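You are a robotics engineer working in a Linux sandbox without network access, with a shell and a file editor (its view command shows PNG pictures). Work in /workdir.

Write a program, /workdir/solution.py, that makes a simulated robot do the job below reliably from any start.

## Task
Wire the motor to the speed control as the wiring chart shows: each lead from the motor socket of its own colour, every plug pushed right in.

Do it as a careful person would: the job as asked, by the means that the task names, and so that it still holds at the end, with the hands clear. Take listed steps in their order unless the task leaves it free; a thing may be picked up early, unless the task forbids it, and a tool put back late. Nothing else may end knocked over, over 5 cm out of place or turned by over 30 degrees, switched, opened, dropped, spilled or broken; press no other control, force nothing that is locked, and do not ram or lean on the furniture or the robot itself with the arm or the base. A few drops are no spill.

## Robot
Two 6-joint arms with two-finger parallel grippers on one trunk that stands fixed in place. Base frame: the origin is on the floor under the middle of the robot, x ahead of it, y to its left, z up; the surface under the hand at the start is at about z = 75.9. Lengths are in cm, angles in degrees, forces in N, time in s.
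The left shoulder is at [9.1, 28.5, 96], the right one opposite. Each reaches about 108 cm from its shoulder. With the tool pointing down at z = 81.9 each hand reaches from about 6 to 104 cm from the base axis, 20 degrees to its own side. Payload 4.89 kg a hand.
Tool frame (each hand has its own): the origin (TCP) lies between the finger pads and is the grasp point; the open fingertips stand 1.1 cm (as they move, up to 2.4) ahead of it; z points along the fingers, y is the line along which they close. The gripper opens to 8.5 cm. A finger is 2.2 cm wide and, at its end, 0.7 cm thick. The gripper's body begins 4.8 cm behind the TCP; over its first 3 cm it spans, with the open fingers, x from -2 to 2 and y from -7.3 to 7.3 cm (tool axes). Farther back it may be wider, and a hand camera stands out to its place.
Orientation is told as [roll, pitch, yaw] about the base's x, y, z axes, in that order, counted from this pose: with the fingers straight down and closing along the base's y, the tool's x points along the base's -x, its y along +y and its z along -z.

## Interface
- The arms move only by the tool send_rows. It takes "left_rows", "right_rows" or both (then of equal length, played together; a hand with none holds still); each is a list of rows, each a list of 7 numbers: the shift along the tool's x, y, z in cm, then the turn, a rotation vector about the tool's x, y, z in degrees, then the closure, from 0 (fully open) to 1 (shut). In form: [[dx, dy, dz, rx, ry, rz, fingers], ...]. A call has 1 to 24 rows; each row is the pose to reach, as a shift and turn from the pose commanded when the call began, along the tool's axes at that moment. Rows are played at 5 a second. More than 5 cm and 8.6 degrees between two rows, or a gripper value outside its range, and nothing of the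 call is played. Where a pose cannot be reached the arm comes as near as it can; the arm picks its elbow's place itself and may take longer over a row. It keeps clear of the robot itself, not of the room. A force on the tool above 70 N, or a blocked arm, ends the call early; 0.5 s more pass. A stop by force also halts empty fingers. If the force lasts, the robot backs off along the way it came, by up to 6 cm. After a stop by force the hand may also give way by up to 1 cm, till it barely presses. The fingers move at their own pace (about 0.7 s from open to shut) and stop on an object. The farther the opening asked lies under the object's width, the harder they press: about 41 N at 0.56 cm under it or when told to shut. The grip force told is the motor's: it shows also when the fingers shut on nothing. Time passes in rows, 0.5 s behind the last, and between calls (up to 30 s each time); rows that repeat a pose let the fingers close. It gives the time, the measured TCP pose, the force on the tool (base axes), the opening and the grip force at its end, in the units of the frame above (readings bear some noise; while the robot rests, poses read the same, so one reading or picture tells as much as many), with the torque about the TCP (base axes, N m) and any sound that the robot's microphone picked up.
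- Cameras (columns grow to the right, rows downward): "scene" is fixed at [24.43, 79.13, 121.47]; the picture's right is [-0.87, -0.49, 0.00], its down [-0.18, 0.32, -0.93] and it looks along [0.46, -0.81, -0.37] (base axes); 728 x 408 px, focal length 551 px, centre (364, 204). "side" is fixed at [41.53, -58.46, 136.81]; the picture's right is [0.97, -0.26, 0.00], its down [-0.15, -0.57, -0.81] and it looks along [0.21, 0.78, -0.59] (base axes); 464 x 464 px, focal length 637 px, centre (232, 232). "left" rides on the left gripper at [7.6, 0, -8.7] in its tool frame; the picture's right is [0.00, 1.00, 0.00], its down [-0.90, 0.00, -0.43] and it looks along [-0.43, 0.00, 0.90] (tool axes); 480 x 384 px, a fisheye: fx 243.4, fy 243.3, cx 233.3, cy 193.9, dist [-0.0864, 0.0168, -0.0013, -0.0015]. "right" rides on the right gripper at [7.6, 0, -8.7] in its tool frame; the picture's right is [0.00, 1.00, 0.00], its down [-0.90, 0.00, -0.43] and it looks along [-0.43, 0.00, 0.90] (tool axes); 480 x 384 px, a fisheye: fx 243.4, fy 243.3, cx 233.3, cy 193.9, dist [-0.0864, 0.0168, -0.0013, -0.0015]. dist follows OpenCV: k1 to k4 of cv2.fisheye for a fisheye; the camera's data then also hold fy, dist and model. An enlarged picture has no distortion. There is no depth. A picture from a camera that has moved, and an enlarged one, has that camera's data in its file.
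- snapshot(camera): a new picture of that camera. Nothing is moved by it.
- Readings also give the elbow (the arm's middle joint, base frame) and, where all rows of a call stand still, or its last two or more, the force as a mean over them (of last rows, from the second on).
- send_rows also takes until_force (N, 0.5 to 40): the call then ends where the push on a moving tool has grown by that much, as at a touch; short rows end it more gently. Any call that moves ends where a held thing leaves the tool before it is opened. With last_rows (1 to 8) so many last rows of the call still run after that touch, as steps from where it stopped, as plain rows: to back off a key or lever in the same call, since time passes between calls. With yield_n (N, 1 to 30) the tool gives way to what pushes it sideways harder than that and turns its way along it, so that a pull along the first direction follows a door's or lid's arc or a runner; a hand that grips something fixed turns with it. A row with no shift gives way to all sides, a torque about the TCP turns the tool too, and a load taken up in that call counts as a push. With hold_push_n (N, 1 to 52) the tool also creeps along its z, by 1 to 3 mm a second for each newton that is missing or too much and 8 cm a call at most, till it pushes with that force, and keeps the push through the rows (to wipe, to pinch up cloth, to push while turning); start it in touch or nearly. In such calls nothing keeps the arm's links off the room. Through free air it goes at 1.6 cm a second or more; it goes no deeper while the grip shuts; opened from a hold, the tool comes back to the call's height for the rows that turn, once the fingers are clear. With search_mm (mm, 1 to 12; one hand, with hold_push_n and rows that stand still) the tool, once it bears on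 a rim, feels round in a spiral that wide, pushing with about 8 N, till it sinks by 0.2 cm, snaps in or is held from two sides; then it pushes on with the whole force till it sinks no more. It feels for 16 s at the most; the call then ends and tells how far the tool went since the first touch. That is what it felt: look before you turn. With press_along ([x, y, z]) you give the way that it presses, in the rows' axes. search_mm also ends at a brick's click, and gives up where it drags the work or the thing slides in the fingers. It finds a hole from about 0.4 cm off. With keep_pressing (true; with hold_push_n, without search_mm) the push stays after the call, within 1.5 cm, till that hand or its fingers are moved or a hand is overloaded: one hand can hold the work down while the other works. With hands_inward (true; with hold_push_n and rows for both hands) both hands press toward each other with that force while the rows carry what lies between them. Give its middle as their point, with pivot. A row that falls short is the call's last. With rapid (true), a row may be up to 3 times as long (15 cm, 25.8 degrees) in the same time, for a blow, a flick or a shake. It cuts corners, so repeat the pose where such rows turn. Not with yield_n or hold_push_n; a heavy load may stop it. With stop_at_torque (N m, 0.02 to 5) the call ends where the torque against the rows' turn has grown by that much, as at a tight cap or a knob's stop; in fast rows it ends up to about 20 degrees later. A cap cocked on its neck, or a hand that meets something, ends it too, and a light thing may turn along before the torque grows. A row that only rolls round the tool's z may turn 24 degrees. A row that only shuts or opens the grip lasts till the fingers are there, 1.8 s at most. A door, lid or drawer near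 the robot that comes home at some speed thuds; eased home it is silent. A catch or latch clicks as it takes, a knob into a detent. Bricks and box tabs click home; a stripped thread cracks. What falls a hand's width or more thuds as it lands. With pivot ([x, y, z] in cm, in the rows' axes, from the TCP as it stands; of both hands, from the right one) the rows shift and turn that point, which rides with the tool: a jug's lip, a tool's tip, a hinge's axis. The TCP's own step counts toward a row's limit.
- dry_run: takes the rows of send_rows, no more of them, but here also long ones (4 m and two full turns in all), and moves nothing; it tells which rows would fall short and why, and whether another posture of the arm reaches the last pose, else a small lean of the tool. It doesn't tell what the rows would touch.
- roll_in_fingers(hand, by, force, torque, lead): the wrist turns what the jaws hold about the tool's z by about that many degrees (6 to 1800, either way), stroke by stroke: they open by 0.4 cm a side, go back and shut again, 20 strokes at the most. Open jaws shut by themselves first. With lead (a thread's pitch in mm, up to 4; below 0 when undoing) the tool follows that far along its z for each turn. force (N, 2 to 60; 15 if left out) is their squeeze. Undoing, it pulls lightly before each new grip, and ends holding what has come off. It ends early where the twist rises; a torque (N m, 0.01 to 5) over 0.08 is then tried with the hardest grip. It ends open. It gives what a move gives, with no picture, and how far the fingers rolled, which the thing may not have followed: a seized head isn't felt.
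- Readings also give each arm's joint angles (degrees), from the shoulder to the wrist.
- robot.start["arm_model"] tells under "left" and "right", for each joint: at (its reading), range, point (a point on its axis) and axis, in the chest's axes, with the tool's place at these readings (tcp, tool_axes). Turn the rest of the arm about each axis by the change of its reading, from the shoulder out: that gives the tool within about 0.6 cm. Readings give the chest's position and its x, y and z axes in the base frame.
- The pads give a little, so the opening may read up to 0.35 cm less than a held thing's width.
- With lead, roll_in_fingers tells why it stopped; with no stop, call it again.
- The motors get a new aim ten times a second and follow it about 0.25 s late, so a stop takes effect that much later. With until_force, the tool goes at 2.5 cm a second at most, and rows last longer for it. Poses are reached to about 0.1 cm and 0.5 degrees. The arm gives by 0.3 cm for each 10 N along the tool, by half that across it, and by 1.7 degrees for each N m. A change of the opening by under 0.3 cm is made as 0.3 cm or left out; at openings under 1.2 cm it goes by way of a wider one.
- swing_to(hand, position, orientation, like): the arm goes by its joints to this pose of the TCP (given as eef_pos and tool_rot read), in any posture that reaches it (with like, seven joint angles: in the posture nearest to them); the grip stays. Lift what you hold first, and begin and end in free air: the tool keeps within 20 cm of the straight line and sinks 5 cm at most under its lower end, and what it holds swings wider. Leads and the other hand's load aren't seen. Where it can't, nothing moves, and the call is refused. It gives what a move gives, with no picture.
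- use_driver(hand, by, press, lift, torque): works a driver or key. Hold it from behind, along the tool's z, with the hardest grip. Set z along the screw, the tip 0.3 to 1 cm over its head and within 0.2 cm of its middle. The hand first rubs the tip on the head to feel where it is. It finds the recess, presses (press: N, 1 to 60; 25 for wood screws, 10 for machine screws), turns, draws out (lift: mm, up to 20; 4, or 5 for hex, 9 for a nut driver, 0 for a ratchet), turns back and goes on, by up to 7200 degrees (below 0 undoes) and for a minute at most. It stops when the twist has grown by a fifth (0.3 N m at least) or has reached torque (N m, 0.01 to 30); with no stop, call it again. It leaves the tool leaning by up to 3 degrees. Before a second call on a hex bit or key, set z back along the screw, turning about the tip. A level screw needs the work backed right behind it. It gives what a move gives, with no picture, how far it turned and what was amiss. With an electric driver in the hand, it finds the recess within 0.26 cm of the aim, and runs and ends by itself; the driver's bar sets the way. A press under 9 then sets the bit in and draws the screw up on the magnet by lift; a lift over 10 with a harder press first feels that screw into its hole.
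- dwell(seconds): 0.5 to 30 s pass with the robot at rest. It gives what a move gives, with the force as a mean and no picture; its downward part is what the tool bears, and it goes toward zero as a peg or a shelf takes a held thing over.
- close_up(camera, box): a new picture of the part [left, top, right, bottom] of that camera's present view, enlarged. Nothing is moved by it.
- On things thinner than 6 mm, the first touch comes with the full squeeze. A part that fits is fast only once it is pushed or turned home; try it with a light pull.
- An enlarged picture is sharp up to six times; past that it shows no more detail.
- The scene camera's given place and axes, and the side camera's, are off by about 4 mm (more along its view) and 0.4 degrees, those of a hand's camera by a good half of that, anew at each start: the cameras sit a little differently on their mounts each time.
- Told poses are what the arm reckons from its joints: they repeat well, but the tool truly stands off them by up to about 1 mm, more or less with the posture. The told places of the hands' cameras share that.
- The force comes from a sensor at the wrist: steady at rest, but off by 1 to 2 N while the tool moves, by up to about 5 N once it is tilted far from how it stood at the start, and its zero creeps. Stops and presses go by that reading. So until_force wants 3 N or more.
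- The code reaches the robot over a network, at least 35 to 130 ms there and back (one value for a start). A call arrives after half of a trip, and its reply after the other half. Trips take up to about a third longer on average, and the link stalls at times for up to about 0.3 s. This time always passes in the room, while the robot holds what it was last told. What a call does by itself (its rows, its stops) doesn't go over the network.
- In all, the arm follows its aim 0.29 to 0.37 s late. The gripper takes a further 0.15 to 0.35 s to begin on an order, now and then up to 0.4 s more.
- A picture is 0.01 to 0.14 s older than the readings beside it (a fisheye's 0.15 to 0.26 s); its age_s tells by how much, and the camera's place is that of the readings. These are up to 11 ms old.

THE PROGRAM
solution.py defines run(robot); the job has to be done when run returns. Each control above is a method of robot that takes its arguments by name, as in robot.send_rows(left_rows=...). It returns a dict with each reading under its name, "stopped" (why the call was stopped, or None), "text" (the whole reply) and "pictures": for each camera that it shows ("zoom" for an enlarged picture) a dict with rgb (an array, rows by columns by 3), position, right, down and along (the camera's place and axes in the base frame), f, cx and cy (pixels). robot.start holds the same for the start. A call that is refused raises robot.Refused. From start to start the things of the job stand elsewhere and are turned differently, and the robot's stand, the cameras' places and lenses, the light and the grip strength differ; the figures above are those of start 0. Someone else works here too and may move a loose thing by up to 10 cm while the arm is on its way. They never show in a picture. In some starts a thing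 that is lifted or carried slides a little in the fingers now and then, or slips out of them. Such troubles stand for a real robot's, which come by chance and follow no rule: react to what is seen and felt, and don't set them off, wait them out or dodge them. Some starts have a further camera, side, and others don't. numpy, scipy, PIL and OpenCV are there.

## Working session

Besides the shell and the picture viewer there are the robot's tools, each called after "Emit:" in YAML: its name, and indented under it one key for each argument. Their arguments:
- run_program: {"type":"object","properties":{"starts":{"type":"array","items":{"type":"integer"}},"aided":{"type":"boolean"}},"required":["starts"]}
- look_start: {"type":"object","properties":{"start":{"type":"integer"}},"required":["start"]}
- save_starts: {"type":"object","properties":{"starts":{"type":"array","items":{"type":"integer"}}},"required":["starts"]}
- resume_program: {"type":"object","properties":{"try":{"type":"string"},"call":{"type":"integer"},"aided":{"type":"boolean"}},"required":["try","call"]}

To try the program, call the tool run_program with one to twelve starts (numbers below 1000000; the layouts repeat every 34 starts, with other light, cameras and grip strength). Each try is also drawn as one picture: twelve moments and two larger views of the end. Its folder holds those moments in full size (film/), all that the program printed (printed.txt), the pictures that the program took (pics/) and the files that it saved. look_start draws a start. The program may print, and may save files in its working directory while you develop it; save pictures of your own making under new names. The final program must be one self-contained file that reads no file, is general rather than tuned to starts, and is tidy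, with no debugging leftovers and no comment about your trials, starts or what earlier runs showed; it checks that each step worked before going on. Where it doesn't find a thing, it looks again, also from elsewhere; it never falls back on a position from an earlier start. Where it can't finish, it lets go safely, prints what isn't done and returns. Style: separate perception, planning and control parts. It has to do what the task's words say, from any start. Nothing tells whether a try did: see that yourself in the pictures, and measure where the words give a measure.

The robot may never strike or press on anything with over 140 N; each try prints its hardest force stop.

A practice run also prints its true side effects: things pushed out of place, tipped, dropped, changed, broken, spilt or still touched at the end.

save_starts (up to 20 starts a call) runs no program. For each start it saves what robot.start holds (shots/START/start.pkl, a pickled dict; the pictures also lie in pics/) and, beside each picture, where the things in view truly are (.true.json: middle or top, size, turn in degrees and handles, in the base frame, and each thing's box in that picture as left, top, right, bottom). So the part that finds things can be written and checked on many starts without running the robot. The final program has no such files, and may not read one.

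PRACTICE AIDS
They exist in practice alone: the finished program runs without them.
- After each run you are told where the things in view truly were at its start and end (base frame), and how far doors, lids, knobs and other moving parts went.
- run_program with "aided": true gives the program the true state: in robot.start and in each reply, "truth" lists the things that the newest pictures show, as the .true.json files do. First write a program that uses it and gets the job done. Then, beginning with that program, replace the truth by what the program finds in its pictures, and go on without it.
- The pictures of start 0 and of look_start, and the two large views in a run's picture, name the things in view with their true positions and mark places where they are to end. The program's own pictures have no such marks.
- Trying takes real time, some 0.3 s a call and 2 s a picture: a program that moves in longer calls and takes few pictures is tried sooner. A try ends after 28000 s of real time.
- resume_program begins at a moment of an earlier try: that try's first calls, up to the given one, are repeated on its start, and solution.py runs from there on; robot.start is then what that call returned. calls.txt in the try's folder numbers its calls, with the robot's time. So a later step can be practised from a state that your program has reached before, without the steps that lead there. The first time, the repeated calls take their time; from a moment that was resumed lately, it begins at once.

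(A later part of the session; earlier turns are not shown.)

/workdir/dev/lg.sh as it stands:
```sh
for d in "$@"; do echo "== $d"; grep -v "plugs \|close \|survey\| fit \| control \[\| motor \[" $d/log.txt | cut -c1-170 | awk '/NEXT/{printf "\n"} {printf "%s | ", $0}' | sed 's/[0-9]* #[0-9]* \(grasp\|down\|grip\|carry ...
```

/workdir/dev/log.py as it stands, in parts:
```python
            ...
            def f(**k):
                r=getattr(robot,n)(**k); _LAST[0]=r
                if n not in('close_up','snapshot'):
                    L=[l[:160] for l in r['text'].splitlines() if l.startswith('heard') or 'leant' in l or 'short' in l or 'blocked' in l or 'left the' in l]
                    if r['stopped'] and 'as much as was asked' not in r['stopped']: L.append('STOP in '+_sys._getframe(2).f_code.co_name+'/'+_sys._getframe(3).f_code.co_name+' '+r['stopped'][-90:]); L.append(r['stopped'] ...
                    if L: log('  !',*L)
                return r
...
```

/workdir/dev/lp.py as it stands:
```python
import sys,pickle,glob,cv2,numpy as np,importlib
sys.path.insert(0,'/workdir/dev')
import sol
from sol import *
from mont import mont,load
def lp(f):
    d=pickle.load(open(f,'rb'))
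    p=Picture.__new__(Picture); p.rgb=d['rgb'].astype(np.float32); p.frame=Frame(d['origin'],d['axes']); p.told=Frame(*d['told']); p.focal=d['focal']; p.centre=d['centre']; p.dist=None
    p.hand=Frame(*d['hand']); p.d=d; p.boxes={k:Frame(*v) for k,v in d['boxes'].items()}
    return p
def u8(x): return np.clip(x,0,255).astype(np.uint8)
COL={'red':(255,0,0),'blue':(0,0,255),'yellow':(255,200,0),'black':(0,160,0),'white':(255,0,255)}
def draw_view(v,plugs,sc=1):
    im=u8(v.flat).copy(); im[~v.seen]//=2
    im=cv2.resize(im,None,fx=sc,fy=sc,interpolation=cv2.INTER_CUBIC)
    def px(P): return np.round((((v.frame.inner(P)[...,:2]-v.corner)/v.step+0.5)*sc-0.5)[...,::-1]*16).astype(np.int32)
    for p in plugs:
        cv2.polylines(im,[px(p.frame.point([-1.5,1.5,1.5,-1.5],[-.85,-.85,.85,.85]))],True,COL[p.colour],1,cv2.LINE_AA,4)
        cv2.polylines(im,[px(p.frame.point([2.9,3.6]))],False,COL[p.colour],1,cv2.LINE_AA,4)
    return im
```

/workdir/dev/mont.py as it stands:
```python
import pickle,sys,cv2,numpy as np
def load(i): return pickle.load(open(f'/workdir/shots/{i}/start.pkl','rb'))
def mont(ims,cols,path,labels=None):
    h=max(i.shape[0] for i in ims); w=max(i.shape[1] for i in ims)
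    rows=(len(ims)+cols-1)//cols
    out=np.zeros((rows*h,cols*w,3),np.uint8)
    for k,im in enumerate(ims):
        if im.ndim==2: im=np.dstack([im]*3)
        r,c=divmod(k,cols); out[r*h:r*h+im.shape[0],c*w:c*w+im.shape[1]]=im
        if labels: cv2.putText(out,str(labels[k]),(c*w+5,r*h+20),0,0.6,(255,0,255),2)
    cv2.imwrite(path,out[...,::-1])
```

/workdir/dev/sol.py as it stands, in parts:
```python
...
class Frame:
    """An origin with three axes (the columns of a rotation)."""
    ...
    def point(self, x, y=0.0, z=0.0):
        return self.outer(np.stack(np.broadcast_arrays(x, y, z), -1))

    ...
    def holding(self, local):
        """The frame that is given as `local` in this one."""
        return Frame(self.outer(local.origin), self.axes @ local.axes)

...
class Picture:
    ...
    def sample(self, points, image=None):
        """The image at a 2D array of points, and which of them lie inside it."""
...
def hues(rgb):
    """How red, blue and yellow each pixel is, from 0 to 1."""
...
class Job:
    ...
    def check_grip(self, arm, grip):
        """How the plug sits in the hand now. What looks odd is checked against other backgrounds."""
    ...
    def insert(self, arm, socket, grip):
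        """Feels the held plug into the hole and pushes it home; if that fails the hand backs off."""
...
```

Emit:
run_program:
  starts: [68,69,70,71,74,75,78,79,81,82,90,91]

```text
start 68: the program ran to its end; ended at 440 s after 218 calls; force stops 0; side effects: none; picture: runs/023_start68/film.png
truly, at the start (base frame, cm): yellow patch lead middle [61.5, 8.6, 76.2]; yellow plug middle [62.1, 29.1, 76.5], turned 67.0 degrees; yellow plug middle [60.8, -11.9, 76.5], turned -87.0 degrees; white patch lead middle [66.6, 13.9, 76.2]; white plug middle [68.1, 34.3, 76.5], turned 70.0 degrees; white plug middle [65.0, -6.6, 76.5], turned -98.0 degrees; black patch lead middle [68.3, 6.1, 76.2]; black plug middle [68.9, 26.6, 76.5], turned 77.0 degrees; black plug middle [67.5, -14.4, 76.5], turned -89.0 degrees; blue patch lead middle [72.0, 18.3, 76.2]; blue plug middle [73.7, 38.8, 76.5], turned 130.0 degrees; blue plug middle [69.8, -2.0, 76.5], turned -123.0 degrees; red patch lead middle [73.0, 5.2, 76.2]; red plug middle [74.8, 25.6, 76.5], turned 102.0 degrees; red plug middle [72.0, -15.3, 76.5], turned -102.0 degrees
truly, at the end (base frame, cm): yellow patch lead middle [67.6, 2.9, 78.8]; yellow plug middle [76.2, 15.9, 79.9], turned -49.0 degrees; yellow plug middle [76.2, -10.7, 79.9], turned 15.0 degrees; white patch lead middle [67.7, 13.3, 78.6]; white plug middle [76.2, 26.7, 79.9], turned 39.0 degrees; white plug middle [76.2, 0.1, 79.9], turned 89.0 degrees; black patch lead middle [66.7, 4.1, 77.8]; black plug middle [76.2, 12.3, 79.9], turned 41.0 degrees; black plug middle [76.2, -7.1, 79.9], turned -90.0 degrees; blue patch lead middle [67.0, 12.2, 78.0]; blue plug middle [76.2, 23.1, 79.9], turned 87.0 degrees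; blue plug middle [76.2, 3.7, 79.9], turned 119.0 degrees; red patch lead middle [67.0, 7.3, 77.7]; red plug middle [76.2, 19.5, 79.9], turned -91.0 degrees; red plug middle [76.2, -3.5, 79.9], turned 89.0 degrees
truly, parts that move: meter switch turns from 0 (shut) to 90 (open) degrees: 0 at the start, 0 to 0 on the way, 0 at the end; red mains switch turns from 0 (shut) to 90 (open) degrees: 0 at the start, 0 to 0 on the way, 0 at the end

start 69: the program ran to its end; ended at 572 s after 267 calls; force stops 0; side effects: none; picture: runs/023_start69/film.png
truly, at the start (base frame, cm): yellow patch lead middle [67.5, 3.4, 76.2]; yellow plug middle [67.3, 23.9, 76.5], turned 69.0 degrees; yellow plug middle [67.7, -17.1, 76.5], turned -85.0 degrees; white patch lead middle [70.8, 1.9, 76.2]; white plug middle [70.6, 22.3, 76.5], turned 75.0 degrees; white plug middle [70.9, -18.7, 76.5], turned -94.0 degrees; black patch lead middle [73.9, 0.8, 76.2]; black plug middle [73.8, 21.3, 76.5], turned 79.0 degrees; black plug middle [73.8, -19.7, 76.5], turned -88.0 degrees; blue patch lead middle [76.5, 16.7, 76.2]; blue plug middle [73.1, 36.8, 76.5], turned 131.0 degrees; blue plug middle [81.6, -3.1, 76.6], turned -79.0 degrees; red patch lead middle [80.2, 2.3, 76.2]; red plug middle [78.4, 22.5, 76.5], turned 84.0 degrees; red plug middle [81.2, -18.2, 76.5], turned -101.0 degrees
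truly, at the end (base frame, cm): yellow patch lead middle [72.7, -2.1, 78.7]; yellow plug middle [81.2, 10.9, 79.9], turned -108.0 degrees; yellow plug middle [81.2, -15.7, 79.9], turned -9.0 degrees; white patch lead middle [72.8, 8.4, 78.4]; white plug middle [81.2, 21.7, 79.9], turned -133.0 degrees; white plug middle [81.2, -4.9, 79.9], turned -142.0 degrees; black patch lead middle [71.4, -2.9, 77.8]; black plug middle [81.2, 7.3, 79.9], turned 116.0 degrees; black plug middle [81.2, -12.1, 79.9], turned -83.0 degrees; blue patch lead middle [71.2, 8.3, 77.8]; blue plug middle [81.2, 18.1, 79.9], turned 98.0 degrees; blue plug middle [81.2, -1.3, 79.9], turned -144.0 degrees; red patch lead middle [72.0, 2.8, 77.6]; red plug middle [81.2, 14.5, 79.9], turned -95.0 degrees; red plug middle [81.2, -8.5, 79.9], turned -104.0 degrees
truly, parts that move: meter switch turns from 0 (shut) to 90 (open) degrees: 0 at the start, 0 to 0 on the way, 0 at the end; red mains switch turns from 0 (shut) to 90 (open) degrees: 0 at the start, 0 to 0 on the way, 0 at the end

start 70: the program ran to its end; ended at 524 s after 255 calls; force stops 0; side effects: none; picture: runs/023_start70/film.png
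truly, at the start (base frame, cm): yellow patch lead middle [62.2, 10.3, 76.2]; yellow plug middle [62.0, 30.8, 76.5], turned 69.0 degrees; yellow plug middle [62.4, -10.2, 76.5], turned -85.0 degrees; white patch lead middle [67.0, 22.0, 76.2]; white plug middle [68.0, 42.3, 76.5], turned 66.0 degrees; white plug middle [65.9, 1.8, 76.5], turned -114.0 degrees; black patch lead middle [67.2, 14.2, 76.3]; black plug middle [65.8, 34.6, 76.5], turned 117.0 degrees; black plug middle [67.7, -6.3, 76.5], turned -107.0 degrees; blue patch lead middle [75.9, 21.5, 76.2]; blue plug middle [75.0, 41.9, 76.5], turned 118.0 degrees; blue plug middle [76.7, 1.0, 76.5], turned -93.0 degrees; red patch lead middle [74.8, 10.6, 76.2]; red plug middle [73.8, 31.1, 76.5], turned 99.0 degrees; red plug middle [76.0, -9.9, 76.5], turned -93.0 degrees
truly, at the end (base frame, cm): yellow patch lead middle [67.6, 2.8, 79.0]; yellow plug middle [76.2, 15.9, 79.9], turned -54.0 degrees; yellow plug middle [76.2, -10.7, 79.9], turned -39.0 degrees; white patch lead middle [68.7, 14.6, 78.5]; white plug middle [76.2, 26.7, 79.9], turned 100.0 degrees; white plug middle [76.2, 0.1, 79.9], turned -90.0 degrees; black patch lead middle [67.7, 5.2, 78.2]; black plug middle [76.2, 12.3, 79.9], turned -39.0 degrees; black plug middle [76.2, -7.1, 79.9], turned 90.0 degrees; blue patch lead middle [67.0, 11.2, 77.9]; blue plug middle [76.2, 23.1, 79.9], turned 173.0 degrees; blue plug middle [76.2, 3.7, 79.9], turned 116.0 degrees; red patch lead middle [67.5, 8.2, 77.5]; red plug middle [76.2, 19.5, 79.9], turned -34.0 degrees; red plug middle [76.2, -3.5, 79.9], turned -90.0 degrees
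truly, parts that move: meter switch turns from 0 (shut) to 90 (open) degrees: 0 at the start, 0 to 0 on the way, 0 at the end; red mains switch turns from 0 (shut) to 90 (open) degrees: 0 at the start, 0 to 0 on the way, 0 at the end

start 71: the program ran to its end; ended at 441 s after 217 calls; force stops 0; side effects: none; picture: runs/023_start71/film.png
truly, at the start (base frame, cm): yellow patch lead middle [56.4, 7.4, 76.2]; yellow plug middle [56.2, 27.9, 76.5], turned 69.0 degrees; yellow plug middle [56.6, -13.1, 76.5], turned -84.0 degrees; white patch lead middle [66.5, 13.5, 76.3]; white plug middle [70.9, 33.5, 76.5], turned 8.0 degrees; white plug middle [61.0, -6.2, 76.6], turned -107.0 degrees; black patch lead middle [62.5, 3.2, 76.2]; black plug middle [62.8, 23.7, 76.5], turned 77.0 degrees; black plug middle [62.1, -17.3, 76.5], turned -84.0 degrees; blue patch lead middle [66.0, 10.4, 76.2]; blue plug middle [66.1, 30.7, 76.5], turned 132.0 degrees; blue plug middle [65.1, -9.8, 76.5], turned -88.0 degrees; red patch lead middle [68.7, 3.2, 76.2]; red plug middle [68.8, 23.7, 76.8], turned -7.0 degrees; red plug middle [69.0, -17.3, 76.5], turned -7.0 degrees
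truly, at the end (base frame, cm): yellow patch lead middle [62.7, 2.8, 78.6]; yellow plug middle [71.2, 15.9, 79.9], turned 19.0 degrees; yellow plug middle [71.2, -10.7, 79.9], turned -21.0 degrees; white patch lead middle [63.0, 12.9, 78.0]; white plug middle [71.2, 26.7, 79.9], turned -86.0 degrees; white plug middle [71.2, 0.1, 79.9], turned -59.0 degrees; black patch lead middle [61.3, 2.5, 77.8]; black plug middle [71.2, 12.3, 79.9], turned 105.0 degrees; black plug middle [71.2, -7.1, 79.9], turned -45.0 degrees; blue patch lead middle [62.8, 11.3, 77.5]; blue plug middle [71.2, 23.1, 79.9], turned 90.0 degrees; blue plug middle [71.2, 3.7, 79.9], turned -40.0 degrees; red patch lead middle [62.3, 9.3, 78.1]; red plug middle [71.2, 19.5, 79.9], turned -122.0 degrees; red plug middle [71.2, -3.5, 79.9], turned 95.0 degrees
truly, parts that move: meter switch turns from 0 (shut) to 90 (open) degrees: 0 at the start, 0 to 0 on the way, 0 at the end; red mains switch turns from 0 (shut) to 90 (open) degrees: 0 at the start, 0 to 0 on the way, 0 at the end

start 74: the program ran to its end; ended at 532 s after 251 calls; force stops 0; side effects: none; picture: runs/023_start74/film.png
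truly, at the start (base frame, cm): yellow patch lead middle [60.7, -10.1, 76.2]; yellow plug middle [60.6, 10.4, 76.5], turned 69.0 degrees; yellow plug middle [60.8, -30.6, 76.5], turned -85.0 degrees; white patch lead middle [64.5, -10.8, 76.2]; white plug middle [64.1, 9.6, 76.5], turned 76.0 degrees; white plug middle [64.8, -31.3, 76.5], turned -93.0 degrees; black patch lead middle [68.1, -8.4, 76.2]; black plug middle [67.8, 12.1, 76.5], turned 80.0 degrees; black plug middle [68.3, -28.9, 76.5], turned -87.0 degrees; blue patch lead middle [75.2, -1.0, 76.2]; blue plug middle [73.8, 19.5, 76.5], turned 121.0 degrees; blue plug middle [76.7, -21.4, 76.5], turned -101.0 degrees; red patch lead middle [72.8, -11.5, 76.2]; red plug middle [73.4, 9.0, 76.5], turned 94.0 degrees; red plug middle [72.3, -32.0, 76.5], turned -97.0 degrees
truly, at the end (base frame, cm): yellow patch lead middle [67.6, -12.1, 79.0]; yellow plug middle [76.2, 0.9, 79.9], turned 56.0 degrees; yellow plug middle [76.2, -25.7, 79.9], turned -38.0 degrees; white patch lead middle [67.7, -1.9, 78.8]; white plug middle [76.2, 11.7, 79.9], turned -44.0 degrees; white plug middle [76.2, -14.9, 79.9], turned 7.0 degrees; black patch lead middle [66.2, -12.3, 78.0]; black plug middle [76.2, -2.7, 79.9], turned -65.0 degrees; black plug middle [76.2, -22.1, 79.9], turned -107.0 degrees; blue patch lead middle [66.2, -1.8, 77.7]; blue plug middle [76.2, 8.1, 79.9], turned 81.0 degrees; blue plug middle [76.2, -11.3, 79.9], turned -157.0 degrees; red patch lead middle [66.7, -7.2, 78.1]; red plug middle [76.2, 4.5, 79.9], turned -98.0 degrees; red plug middle [76.2, -18.5, 79.9], turned 13.0 degrees
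truly, parts that move: meter switch turns from 0 (shut) to 90 (open) degrees: 0 at the start, 0 to 0 on the way, 0 at the end; red mains switch turns from 0 (shut) to 90 (open) degrees: 0 at the start, 0 to 0 on the way, 0 at the end

start 75: the program ran to its end; ended at 608 s after 295 calls; force stops 0; side effects: none; picture: runs/023_start75/film.png
truly, at the start (base frame, cm): yellow patch lead middle [71.2, -0.8, 76.2]; yellow plug middle [71.7, 19.7, 76.5], turned 67.0 degrees; yellow plug middle [70.7, -21.3, 76.5], turned -87.0 degrees; white patch lead middle [79.5, 11.1, 76.3]; white plug middle [84.4, 31.0, 76.5], turned 52.0 degrees; white plug middle [74.9, -8.9, 76.5], turned -111.0 degrees; black patch lead middle [77.3, -4.4, 76.4]; black plug middle [79.6, 15.9, 76.6], turned 81.0 degrees; black plug middle [77.5, -24.8, 76.5], turned -71.0 degrees; blue patch lead middle [78.2, 4.0, 76.2]; blue plug middle [76.2, 24.3, 76.5], turned 123.0 degrees; blue plug middle [81.1, -16.3, 76.5], turned -85.0 degrees; red patch lead middle [84.9, 3.1, 76.2]; red plug middle [86.3, 23.5, 76.5], turned 88.0 degrees; red plug middle [85.3, -17.4, 76.5], turned -106.0 degrees
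truly, at the end (base frame, cm): yellow patch lead middle [77.7, -7.1, 78.1]; yellow plug middle [86.2, 5.9, 79.9], turned -156.0 degrees; yellow plug middle [86.2, -20.7, 79.9], turned -35.0 degrees; white patch lead middle [78.0, 3.6, 77.7]; white plug middle [86.2, 16.7, 79.9], turned 121.0 degrees; white plug middle [86.2, -9.9, 79.9], turned -87.0 degrees; black patch lead middle [77.6, -5.6, 77.9]; black plug middle [86.2, 2.3, 79.9], turned -69.0 degrees; black plug middle [86.2, -17.1, 79.9], turned -93.0 degrees; blue patch lead middle [78.2, 3.7, 77.7]; blue plug middle [86.2, 13.0, 79.9], turned -111.0 degrees; blue plug middle [86.2, -6.3, 79.9], turned 45.0 degrees; red patch lead middle [82.5, 2.1, 78.9]; red plug middle [86.2, 9.5, 79.9], turned -79.0 degrees; red plug middle [86.2, -13.5, 79.9], turned -91.0 degrees
truly, parts that move: meter switch turns from 0 (shut) to 90 (open) degrees: 0 at the start, 0 to 0 on the way, 0 at the end; red mains switch turns from 0 (shut) to 90 (open) degrees: 0 at the start, 0 to 0 on the way, 0 at the end

start 78: the program ran to its end; ended at 549 s after 263 calls; force stops 0; side effects: none; picture: runs/023_start78/film.png
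truly, at the start (base frame, cm): yellow patch lead middle [67.6, -17.1, 76.2]; yellow plug middle [68.3, 3.4, 76.5], turned 66.0 degrees; yellow plug middle [66.8, -37.6, 76.5], turned -87.0 degrees; white patch lead middle [70.9, -4.3, 76.2]; white plug middle [70.5, 16.2, 76.5], turned 76.0 degrees; white plug middle [71.3, -24.8, 76.5], turned -95.0 degrees; black patch lead middle [72.6, -15.3, 76.2]; black plug middle [73.2, 5.2, 76.5], turned 77.0 degrees; black plug middle [71.9, -35.7, 76.5], turned -89.0 degrees; blue patch lead middle [76.8, -0.2, 76.2]; blue plug middle [76.8, 20.3, 76.5], turned 117.0 degrees; blue plug middle [76.9, -20.7, 76.5], turned -104.0 degrees; red patch lead middle [78.8, -11.0, 76.2]; red plug middle [80.9, 9.4, 76.5], turned 90.0 degrees; red plug middle [76.8, -31.4, 76.5], turned -102.0 degrees
truly, at the end (base frame, cm): yellow patch lead middle [72.6, -17.3, 78.7]; yellow plug middle [81.2, -4.1, 79.9], turned 3.0 degrees; yellow plug middle [81.2, -30.7, 79.9], turned -78.0 degrees; white patch lead middle [72.8, -6.4, 78.4]; white plug middle [81.2, 6.7, 79.9], turned -100.0 degrees; white plug middle [81.2, -19.9, 79.9], turned -27.0 degrees; black patch lead middle [71.3, -16.9, 77.8]; black plug middle [81.2, -7.7, 79.9], turned 35.0 degrees; black plug middle [81.2, -27.1, 79.9], turned -90.0 degrees; blue patch lead middle [71.2, -6.3, 77.8]; blue plug middle [81.2, 3.1, 79.9], turned 143.0 degrees; blue plug middle [81.2, -16.3, 79.9], turned 105.0 degrees; red patch lead middle [71.9, -12.4, 77.9]; red plug middle [81.2, -0.5, 79.9], turned -129.0 degrees; red plug middle [81.2, -23.5, 79.9], turned 91.0 degrees
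truly, parts that move: meter switch turns from 0 (shut) to 90 (open) degrees: 0 at the start, 0 to 0 on the way, 0 at the end; red mains switch turns from 0 (shut) to 90 (open) degrees: 0 at the start, 0 to 0 on the way, 0 at the end

start 79: the program ran to its end; ended at 610 s after 296 calls; force stops 0; side effects: none; picture: runs/023_start79/film.png
truly, at the start (base frame, cm): yellow patch lead middle [67.3, -15.9, 76.2]; yellow plug middle [66.3, 4.5, 76.5], turned 71.0 degrees; yellow plug middle [68.3, -36.4, 76.5], turned -85.0 degrees; white patch lead middle [69.7, -8.0, 76.2]; white plug middle [70.3, 12.5, 76.5], turned 72.0 degrees; white plug middle [69.0, -28.5, 76.5], turned -89.0 degrees; black patch lead middle [73.0, -11.4, 76.2]; black plug middle [73.6, 9.1, 76.5], turned 78.0 degrees; black plug middle [72.3, -31.9, 76.5], turned -89.0 degrees; blue patch lead middle [77.2, 5.5, 76.2]; blue plug middle [73.4, 25.6, 76.5], turned 120.0 degrees; blue plug middle [81.6, -14.5, 76.5], turned -117.0 degrees; red patch lead middle [78.9, -11.3, 76.3]; red plug middle [79.5, 9.0, 76.5], turned 86.0 degrees; red plug middle [80.6, -31.3, 76.5], turned -118.0 degrees
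truly, at the end (base frame, cm): yellow patch lead middle [72.7, -12.2, 78.6]; yellow plug middle [81.2, 0.9, 79.9], turned 81.0 degrees; yellow plug middle [81.2, -25.7, 79.9], turned -6.0 degrees; white patch lead middle [72.7, -1.8, 78.8]; white plug middle [81.2, 11.7, 79.9], turned 62.0 degrees; white plug middle [81.2, -14.9, 79.9], turned 88.0 degrees; black patch lead middle [71.6, -10.9, 77.8]; black plug middle [81.2, -2.7, 79.9], turned 147.0 degrees; black plug middle [81.2, -22.1, 79.9], turned -109.0 degrees; blue patch lead middle [71.4, -1.1, 77.6]; blue plug middle [81.2, 8.1, 79.9], turned 85.0 degrees; blue plug middle [81.2, -11.3, 79.9], turned 90.0 degrees; red patch lead middle [72.1, -8.1, 77.8]; red plug middle [81.2, 4.5, 79.9], turned 37.0 degrees; red plug middle [81.2, -18.5, 79.9], turned 92.0 degrees
truly, parts that move: meter switch turns from 0 (shut) to 90 (open) degrees: 0 at the start, 0 to 0 on the way, 0 at the end; red mains switch turns from 0 (shut) to 90 (open) degrees: 0 at the start, 0 to 0 on the way, 0 at the end

start 81: the program ran to its end; ended at 526 s after 247 calls; force stops 0; side effects: none; picture: runs/023_start81/film.png
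truly, at the start (base frame, cm): yellow patch lead middle [72.9, -12.2, 76.2]; yellow plug middle [72.9, 8.3, 76.5], turned 69.0 degrees; yellow plug middle [73.0, -32.7, 76.5], turned -85.0 degrees; white patch lead middle [76.0, -11.7, 76.2]; white plug middle [75.9, 8.8, 76.5], turned 75.0 degrees; white plug middle [76.0, -32.2, 76.5], turned -94.0 degrees; black patch lead middle [79.0, -17.8, 76.2]; black plug middle [78.9, 2.7, 76.5], turned 79.0 degrees; black plug middle [79.0, -38.3, 76.5], turned -88.0 degrees; blue patch lead middle [81.9, -1.2, 76.2]; blue plug middle [82.9, 19.3, 76.5], turned 114.0 degrees; blue plug middle [80.9, -21.7, 76.5], turned -107.0 degrees; red patch lead middle [84.3, -14.6, 76.2]; red plug middle [86.3, 5.8, 76.5], turned 90.0 degrees; red plug middle [82.5, -35.0, 76.5], turned -101.0 degrees
truly, at the end (base frame, cm): yellow patch lead middle [77.6, -17.1, 78.8]; yellow plug middle [86.2, -4.1, 79.9], turned -19.0 degrees; yellow plug middle [86.2, -30.7, 79.9], turned 57.0 degrees; white patch lead middle [77.8, -7.0, 78.7]; white plug middle [86.2, 6.7, 79.9], turned -21.0 degrees; white plug middle [86.2, -19.9, 79.9], turned 49.0 degrees; black patch lead middle [76.3, -17.6, 77.8]; black plug middle [86.2, -7.7, 79.9], turned 151.0 degrees; black plug middle [86.2, -27.1, 79.9], turned -81.0 degrees; blue patch lead middle [76.4, -6.2, 77.6]; blue plug middle [86.2, 3.1, 79.9], turned -43.0 degrees; blue plug middle [86.2, -16.3, 79.9], turned -9.0 degrees; red patch lead middle [76.9, -12.4, 77.8]; red plug middle [86.2, -0.5, 79.9], turned -148.0 degrees; red plug middle [86.2, -23.5, 79.9], turned 89.0 degrees
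truly, parts that move: meter switch turns from 0 (shut) to 90 (open) degrees: 0 at the start, 0 to 0 on the way, 0 at the end

start 82: the program ran to its end; ended at 521 s after 248 calls; force stops 0; side effects: none; picture: runs/023_start82/film.png
truly, at the start (base frame, cm): yellow patch lead middle [72.5, 0.0, 76.2]; yellow plug middle [72.9, 20.5, 76.5], turned 67.0 degrees; yellow plug middle [72.0, -20.5, 76.5], turned -86.0 degrees; white patch lead middle [76.9, 2.9, 76.2]; white plug middle [77.4, 23.4, 76.5], turned 72.0 degrees; white plug middle [76.3, -17.6, 76.5], turned -95.0 degrees; black patch lead middle [78.3, -10.1, 76.2]; black plug middle [78.2, 10.4, 76.5], turned 83.0 degrees; black plug middle [78.4, -30.6, 76.5], turned -87.0 degrees; blue patch lead middle [80.8, 7.4, 76.2]; blue plug middle [81.5, 27.9, 76.5], turned 115.0 degrees; blue plug middle [80.2, -13.1, 76.5], turned -106.0 degrees; red patch lead middle [85.1, -0.5, 76.2]; red plug middle [85.1, 20.0, 76.5], turned 96.0 degrees; red plug middle [85.2, -21.0, 76.5], turned -96.0 degrees
truly, at the end (base frame, cm): yellow patch lead middle [77.7, -7.1, 78.7]; yellow plug middle [86.2, 5.9, 79.9], turned -75.0 degrees; yellow plug middle [86.2, -20.7, 79.9], turned -47.0 degrees; white patch lead middle [77.7, 3.4, 78.5]; white plug middle [86.2, 16.7, 79.9], turned 16.0 degrees; white plug middle [86.2, -9.9, 79.9], turned -98.0 degrees; black patch lead middle [76.4, -8.1, 77.7]; black plug middle [86.2, 2.3, 79.9], turned -94.0 degrees; black plug middle [86.2, -17.1, 79.9], turned -8.0 degrees; blue patch lead middle [76.2, 3.4, 77.7]; blue plug middle [86.2, 13.1, 79.9], turned -78.0 degrees; blue plug middle [86.2, -6.3, 79.9], turned -131.0 degrees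; red patch lead middle [77.2, -2.5, 77.7]; red plug middle [86.2, 9.5, 79.9], turned -90.0 degrees; red plug middle [86.2, -13.5, 79.9], turned 95.0 degrees
truly, parts that move: meter switch turns from 0 (shut) to 90 (open) degrees: 0 at the start, 0 to 0 on the way, 0 at the end; red mains switch turns from 0 (shut) to 90 (open) degrees: 0 at the start, 0 to 0 on the way, 0 at the end

start 90: the program ran to its end; ended at 601 s after 296 calls; force stops 0; side effects: none; picture: runs/023_start90/film.png
truly, at the start (base frame, cm): yellow patch lead middle [66.1, -17.9, 76.2]; yellow plug middle [66.4, 2.5, 76.5], turned 67.0 degrees; yellow plug middle [65.7, -38.4, 76.5], turned -86.0 degrees; white patch lead middle [70.8, -3.4, 76.2]; white plug middle [71.2, 17.1, 76.5], turned 73.0 degrees; white plug middle [70.4, -23.9, 76.5], turned -95.0 degrees; black patch lead middle [72.7, -18.2, 76.2]; black plug middle [73.5, 2.3, 76.5], turned 77.0 degrees; black plug middle [71.8, -38.6, 76.5], turned -90.0 degrees; blue patch lead middle [75.7, -4.5, 76.2]; blue plug middle [75.0, 16.0, 76.5], turned 119.0 degrees; blue plug middle [76.3, -25.0, 76.5], turned -103.0 degrees; red patch lead middle [81.0, -10.2, 76.2]; red plug middle [81.2, 10.3, 76.5], turned 95.0 degrees; red plug middle [81.0, -30.7, 76.5], turned -96.0 degrees
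truly, at the end (base frame, cm): yellow patch lead middle [72.7, -17.4, 78.4]; yellow plug middle [81.2, -4.1, 79.9], turned -5.0 degrees; yellow plug middle [81.2, -30.7, 79.9], turned -81.0 degrees; white patch lead middle [72.7, -7.1, 78.2]; white plug middle [81.1, 6.6, 79.9], turned 97.0 degrees; white plug middle [81.2, -19.9, 79.9], turned -100.0 degrees; black patch lead middle [71.2, -17.5, 78.1]; black plug middle [81.2, -7.7, 79.9], turned 169.0 degrees; black plug middle [81.2, -27.1, 79.9], turned -85.0 degrees; blue patch lead middle [71.6, -7.9, 77.9]; blue plug middle [81.2, 3.1, 79.9], turned -105.0 degrees; blue plug middle [81.2, -16.3, 79.9], turned -109.0 degrees; red patch lead middle [71.9, -11.7, 77.7]; red plug middle [81.2, -0.5, 79.9], turned 144.0 degrees; red plug middle [81.2, -23.5, 79.9], turned 141.0 degrees
truly, parts that move: meter switch turns from 0 (shut) to 90 (open) degrees: 0 at the start, 0 to 0 on the way, 0 at the end; red mains switch turns from 0 (shut) to 90 (open) degrees: 0 at the start, 0 to 0 on the way, 0 at the end

start 91: the program ran to its end; ended at 515 s after 249 calls; force stops 0; side effects: none; picture: runs/023_start91/film.png
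truly, at the start (base frame, cm): yellow patch lead middle [67.2, -1.1, 76.2]; yellow plug middle [67.7, 19.4, 76.5], turned 67.0 degrees; yellow plug middle [66.6, -21.6, 76.5], turned -87.0 degrees; white patch lead middle [71.4, 8.3, 76.2]; white plug middle [72.4, 28.8, 76.5], turned 72.0 degrees; white plug middle [70.3, -12.2, 76.5], turned -97.0 degrees; black patch lead middle [75.8, -4.9, 76.2]; black plug middle [74.6, 15.6, 76.5], turned 82.0 degrees; black plug middle [76.8, -25.4, 76.5], turned -85.0 degrees; blue patch lead middle [77.7, 9.0, 76.3]; blue plug middle [77.3, 29.2, 76.5], turned 91.0 degrees; blue plug middle [81.5, -11.0, 76.5], turned -48.0 degrees; red patch lead middle [79.8, 3.7, 76.2]; red plug middle [80.9, 23.9, 76.5], turned 76.0 degrees; red plug middle [77.7, -16.6, 76.5], turned -112.0 degrees
truly, at the end (base frame, cm): yellow patch lead middle [72.6, -2.5, 78.7]; yellow plug middle [81.2, 10.9, 79.9], turned -115.0 degrees; yellow plug middle [81.2, -15.7, 79.9], turned 69.0 degrees; white patch lead middle [72.6, 8.5, 78.3]; white plug middle [81.2, 21.7, 79.9], turned 99.0 degrees; white plug middle [81.2, -4.9, 79.9], turned 99.0 degrees; black patch lead middle [71.3, -2.8, 77.8]; black plug middle [81.2, 7.3, 79.9], turned -162.0 degrees; black plug middle [81.2, -12.1, 79.9], turned 78.0 degrees; blue patch lead middle [71.8, 8.6, 78.1]; blue plug middle [81.2, 18.1, 79.9], turned 96.0 degrees; blue plug middle [81.2, -1.3, 79.9], turned 172.0 degrees; red patch lead middle [72.0, 3.4, 77.7]; red plug middle [81.2, 14.5, 79.9], turned -77.0 degrees; red plug middle [81.2, -8.5, 79.9], turned 93.0 degrees
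truly, parts that move: meter switch turns from 0 (shut) to 90 (open) degrees: 0 at the start, 0 to 0 on the way, 0 at the end; red mains switch turns from 0 (shut) to 90 (open) degrees: 0 at the start, 0 to 0 on the way, 0 at the end
```

```bash
cd /workdir; cp -r src /tmp/src_v4; python3 dev/odd.py runs/023_*
```

```text
== runs/023_start68 10 tries 
310 #51    [bla -10.7 -35.7 -90 1.07] motor 0 | grasp left [2.4 0 0 <[0.25 0 -2.22]|[0 0 0]>] | down [0.02 -0.07 0.04] | grip 1.33 36.9 | held [0.05 0 0.03 -1.26] 1.19 | hole -0.01 1.16 | probe 0 0.04 [0.2 -0.05 -0.02] True | probe 0 0.18 [0.05 -0.02 0.19] True | probe 0 -0.1 [0.49 -0.01 -0.11] | push 1.48 True
   . . . . . . . X . .
== runs/023_start69 12 tries 
   S . . . . . S . . . . .
== runs/023_start70 12 tries 
   S . p2 . . . S . . . . p2
== runs/023_start71 10 tries 
   . .h . . . . . . . .
== runs/023_start74 12 tries 
   S . .h .h S . . . . . . .
== runs/023_start75 13 tries 
188 #35    [red -1.2 -17.3 -98 0.88] motor 0 | grasp right None | room blue | ! heard: pop | spot <[-6.0 -15.73 0.65]|[0 0 0.05]>
   . . . X S . .he .h . . . . .
== runs/023_start78 11 tries 
   S .h . . . .h . .e . . .
== runs/023_start79 13 tries 
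146 #25    [blu -9.0 -19.2 -91 1.04] motor 1 | grasp right [2.4 0.02 0 <[0.25 0 -2.22]|[0 0 0]>] | down [0 -0.04 -0.01] | grip 1.32 28.0 | held [0.22 -0.12 0.06 -2.33] 1.13 | held [0.22 -0.08 0.06 -2.44] 1.03 | held [0.21 -0.1 0.06 -2.41] 1.02 | hole -0.01 1.28 | probe 0 0.04 [0.33 -0.07 -0.02] True | push 0.33 | rock 0.36 [-22.8 -4.3 0.8] | held [-0.05 0 0.03 -1.3] 1.03 | hole 0 1.27 | probe 0 0.04 [0.33 -0.03 0.06] | push 0.37 | rock 0.44 [-18.8 -2.0 1.5] | spot <[-6.0 -19.04 0.65]|[0 0 -90]>
   . . S X .h . . . .e S . . .
== runs/023_start81 11 tries 
   . S . .h . . .h . . .
== runs/023_start82 12 tries 
   . S . . . S . . . . . .
== runs/023_start90 14 tries 
373 #62    [bla -9.0 2.9 86 0.71] control 0 | grasp right [2.4 2.75 0 <[0.7 0 -2.22]|[7.0 0 0]>] | down [-0.06 0.1 -0.62] True
391 #66    [bla -9.1 2.7 86 0.74] control 1 | grasp right [2.4 2.65 3.5 <[0.7 0 -2.22]|[7.0 0 0]>] | down [0.03 0.01 -0.39] | grip 1.31 40.8 | carry 1.31 @8 FORCE| spot <[-6.5 -4.86 0.65]|[0 0 86.06]> | carry 1.31 @6 FORCE
   S . S . . p2h . . X X .h . . .h
== runs/023_start91 12 tries 
   S . . S . . . . . . . .h
```

View /workdir/runs/023_start75/film.png

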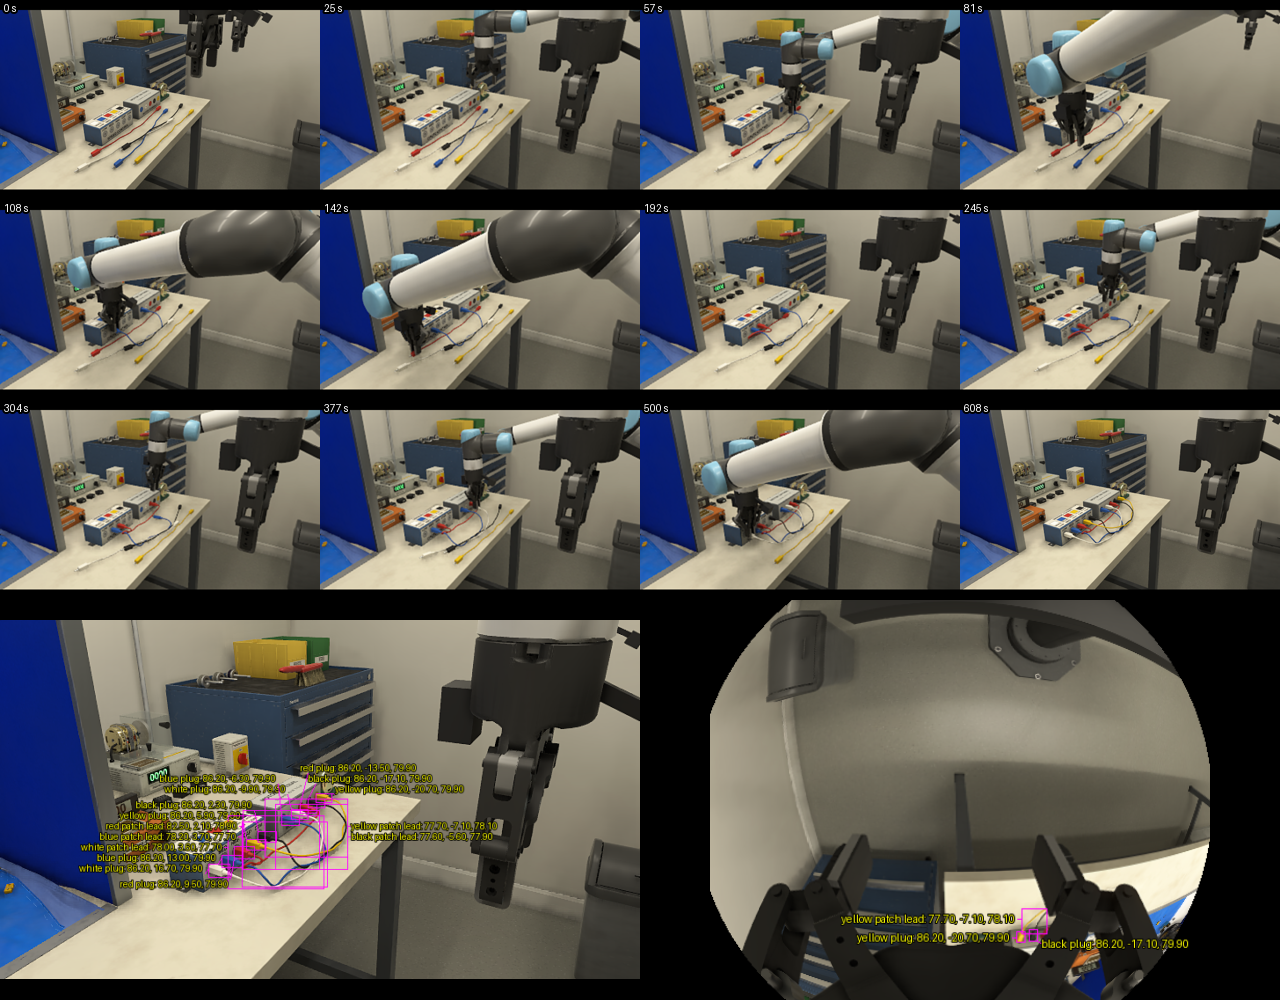

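```bash
cd /workdir; rm -f v/a.png; cat > /tmp/v.py <<'EOF'
import sys,re; sys.path.insert(0,'/workdir/dev')
from lp import *
F=[f for f in sorted(glob.glob('/workdir/runs/023_start79/0[23]*.pkl')) if 26<=int(f.split('/')[-1][:3])<=33]
print([f[-22:] for f in F])
ims=[cv2.resize(u8(lp(f).rgb),(320,320)) for f in F]
while len(ims)%4: ims.append(ims[0]*0)
cv2.imwrite('/workdir/v/a.png',np.vstack([np.hstack(ims[i:i+4]) for i in range(0,len(ims),4)])[...,::-1])
EOF
python3 /tmp/v.py
```

```text
['9/026_look_closely.pkl', 't79/027_check_grip.pkl', 't79/028_check_grip.pkl', 't79/029_check_grip.pkl', '9/030_look_at_hole.pkl', 't79/031_check_grip.pkl', '9/032_look_at_hole.pkl', 't79/033_find_plugs.pkl']
```

View /workdir/v/a.png

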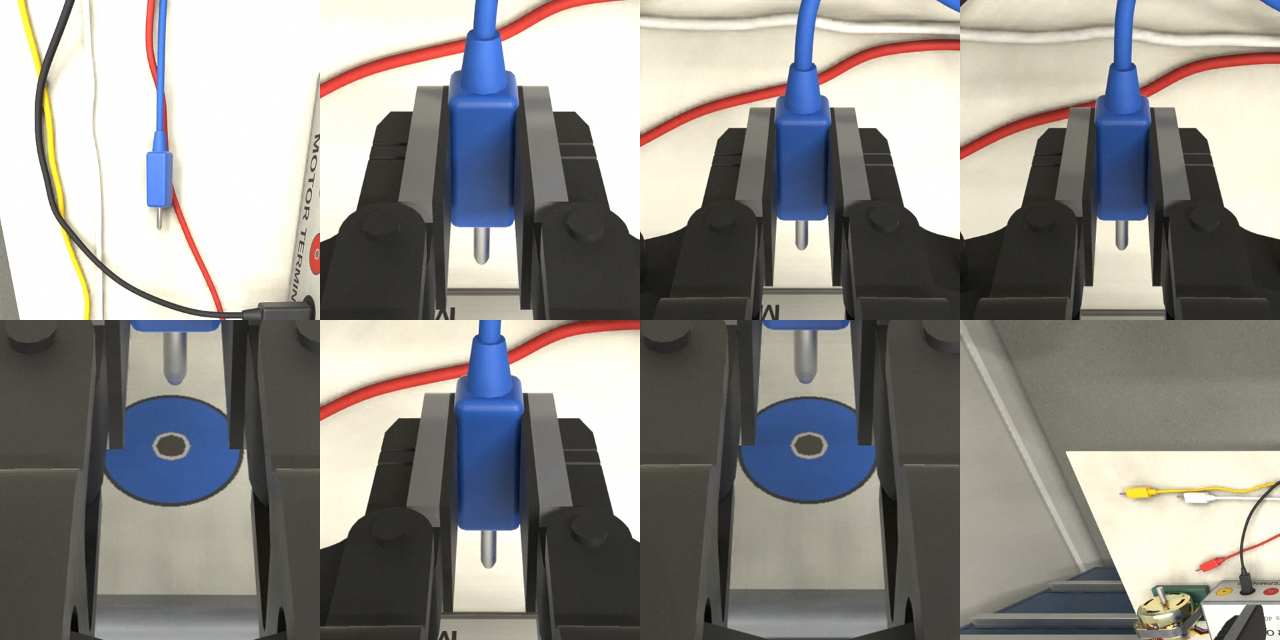

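```bash
cd /workdir; cat > /tmp/h.py <<'EOF'
import sys,re,collections; sys.path.insert(0,'/workdir/dev')
from lp import *
D=collections.defaultdict(list)
for f in sorted(glob.glob('/workdir/runs/0[12][0-9]_*/*check_grip.pkl')):
    p=lp(f)
    if 'grip' not in p.d['note'] or 'socket' not in p.d['note']: continue
    e=p.hand.holding(Frame(*p.d['note']['grip']))
    x,y=np.meshgrid(np.linspace(-0.8,0.8,9),np.linspace(-0.3,0.3,5))
    c=np.median(p.sample(e.point(x,y,0.65))[0],axis=(0,1))
    h=hues(c[None,None]); D[p.d['note']['socket'][0]].append([*c,*(float(v[0,0]) for v in h.values()),np.ptp(c)])
np.set_printoptions(suppress=True,precision=2,linewidth=150)
for k,v in D.items(): print(k,len(v)); print(np.percentile(v,[0,2,50,98,100],axis=0))
EOF
time python3 /tmp/h.py
```

```text
red 141
[[ 41.53  15.39  13.58   0.93   0.     0.    25.12]
 [ 43.68  17.51  14.86   1.     0.     0.    26.11]
 [ 70.83  29.48  25.75   1.     0.     0.    45.53]
 [108.68  43.01  40.26   1.     0.     0.    71.58]
 [124.    51.72  45.57   1.     0.     0.    79.11]]
blue 138
[[ 15.22  23.88  39.16   0.     0.8    0.    17.09]
 [ 17.22  25.49  43.21   0.     0.88   0.    17.56]
 [ 28.84  38.85  60.94   0.     1.     0.    31.65]
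 [ 56.17  74.5  118.58   0.     1.     0.    66.6 ]
 [ 58.12  81.41 132.1    0.     1.     0.    76.04]]
black 135
[[ 8.37  6.7   6.59  0.    0.    0.    0.69]
 [10.72 10.27  8.85  0.    0.    0.    0.94]
 [28.56 27.22 25.    0.    0.    0.    2.97]
 [47.64 43.19 39.39  0.    0.    0.    9.95]
 [51.81 50.42 47.97  0.15  0.    0.   12.  ]]
white 126
[[ 55.    52.26  45.42   0.     0.     0.     1.89]
 [ 61.81  59.15  53.62   0.     0.     0.     3.39]
 [ 91.81  88.6   80.88   0.     0.     0.    12.24]
 [129.35 121.4  115.06   0.     0.     0.    25.63]
 [166.35 161.02 147.75   0.     0.     0.    31.39]]
yellow 121
[[ 57.91  46.6   14.96   0.     0.     0.94  42.15]
 [ 60.15  49.51  15.36   0.     0.     1.    42.56]
 [ 87.81  71.66  22.09   0.     0.     1.    66.29]
 [117.76  97.05  29.44   0.     0.     1.    92.67]
 [131.31 108.16  38.04   0.     0.     1.    95.09]]
real	0m0.710s
user	0m0.689s
sys	0m0.148s
```

```bash
cd /workdir; cat > /tmp/h.py <<'EOF'
import sys,re,collections; sys.path.insert(0,'/workdir/dev')
from lp import *
D=collections.defaultdict(list)
for f in sorted(glob.glob('/workdir/runs/0[12][0-9]_*/*check_grip.pkl')):
    p=lp(f)
    if 'grip' not in p.d['note'] or 'socket' not in p.d['note']: continue
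    e=p.hand.holding(Frame(*p.d['note']['grip']))
    x,y=np.meshgrid(np.linspace(-0.8,0.8,9),np.linspace(-0.3,0.3,5))
    c=np.median(p.sample(e.point(x,y,0.65))[0],axis=(0,1))
    b=np.median(p.sample(e.point(x,np.sign(y+.01)*1.5+y,0.65))[0],axis=(0,1))
    D[p.d['note']['socket'][0]].append([c.mean()/np.percentile(p.rgb,25),c.mean()/np.percentile(p.rgb,40),c.mean()/b.mean()])
np.set_printoptions(suppress=True,precision=2,linewidth=150)
for k,v in D.items():
    if k in('black','white'): print(k,len(v)); print(np.percentile(v,[0,2,50,98,100],axis=0))
EOF
time python3 /tmp/h.py
```

```text
black 135
[[0.38 0.24 0.35]
 [0.47 0.3  0.43]
 [1.06 0.8  0.99]
 [1.24 0.98 1.19]
 [1.31 1.01 1.25]]
white 126
[[1.92 1.07 2.04]
 [2.1  1.11 2.29]
 [3.22 1.45 3.31]
 [3.78 1.94 3.88]
 [3.91 2.12 4.05]]
real	0m4.611s
user	0m4.714s
sys	0m0.096s
```

```bash
cd /workdir; grep -h "carry False" runs/0*/log.txt | cut -c1-150 | sed 's/^[0-9]* #[0-9]* //; s/row [0-9]*/row/' | sort | uniq -c | sort -rn | head -20; grep -H "carry True 0\|carry True -\|left the\|thud" runs/0*/log.txt | cut -c1-170 | head; grep -h "  !" runs/0*/log.txt | sed 's/^[0-9]* #[0-9]* //; s/row [0-9]*/row/g' | cut -c1-100 | sort | uniq -c | sort -rn | head
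```

```text
      2 carry False 1.31 stopped in row (right hand): the force on the tool changed by as much as was asked; the commanded pose now l
      2 carry False 1.28 stopped in row (left hand): the force on the tool changed by as much as was asked; the commanded pose now li
      1 carry False 3.04 stopped in row (left hand): the force on the tool changed by as much as was asked; the commanded pose now li
      1 carry False 1.32 stopped in row (left hand): the force on the tool changed by as much as was asked; the commanded pose now li
      1 carry False 1.31 stopped in row (left hand): the force on the tool changed by as much as was asked; the commanded pose now li
      1 carry False 1.31 stopped in row (left hand): the force on the tool changed by as much as was asked; the commanded pose now l
      1 carry False 1.27 stopped in row (left hand): the force on the tool changed by as much as was asked; the commanded pose now l
      1 carry False 0.80 stopped in row (left hand): the held thing left the tool; the commanded pose is now the measured one
      1 carry False 0.71 stopped in row (left hand): the force on the tool changed by as much as was asked; the commanded pose now li
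      1 carry False 0.00 stopped in row (right hand): the held thing left the tool; the commanded pose is now the measured one
      1 carry False 0.00 stopped in row (left hand): the held thing left the tool; the commanded pose is now the measured one
      1 carry False 0.00 stopped in row (left hand): the force on the tool changed by as much as was asked; the commanded pose now li
runs/014_start11/log.txt:98 #18   ! stopped in row 11 (right hand): the held thing left the tool; the commanded pose is now the measured one
runs/014_start11/log.txt:101 #18 carry False 0.00 stopped in row 11 (right hand): the held thing left the tool; the commanded pose is now the measured one
runs/014_start2/log.txt:233 #35   ! stopped in row 3 (left hand): the held thing left the tool; the commanded pose is now the measured one
runs/014_start2/log.txt:234 #35 carry False 0.00 stopped in row 3 (left hand): the held thing left the tool; the commanded pose is now the measured one
runs/014_start7/log.txt:172 #31   ! stopped in row 2 (right hand): the held thing left the tool; the commanded pose is now the measured one
runs/014_start9/log.txt:209 #38   ! stopped in row 4 (left hand): the held thing left the tool; the commanded pose is now the measured one
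runs/014_start9/log.txt:210 #38 carry False 0.80 stopped in row 4 (left hand): the held thing left the tool; the commanded pose is now the measured one
runs/016_start12/log.txt:772 #44   ! stopped in row 5 (left hand): the held thing left the tool; the commanded pose is now the measured one
runs/020_start57/log.txt:317 #46 carry True 0.29 None
    484   ! heard: snap
      6   ! heard: pop
      3   ! stopped in row (left hand): the held thing left the tool; the commanded pose is now the measured
      2   ! stopped in row (right hand): the held thing left the tool; the commanded pose is now the measure
      2   ! right hand out of reach, approached as far as the arm can: row (row: joint 3 at its end (1 is at
      1 398 #-1   ! heard: pop
      1 396 #-1   ! heard: snap
      1   ! left hand out of reach, approached as far as the arm can: row (row: joint 3 at its end (1 is at 
      1   ! STOP in grip/release at 70 N (the readings are from after the stop); the commanded pose is now t
```

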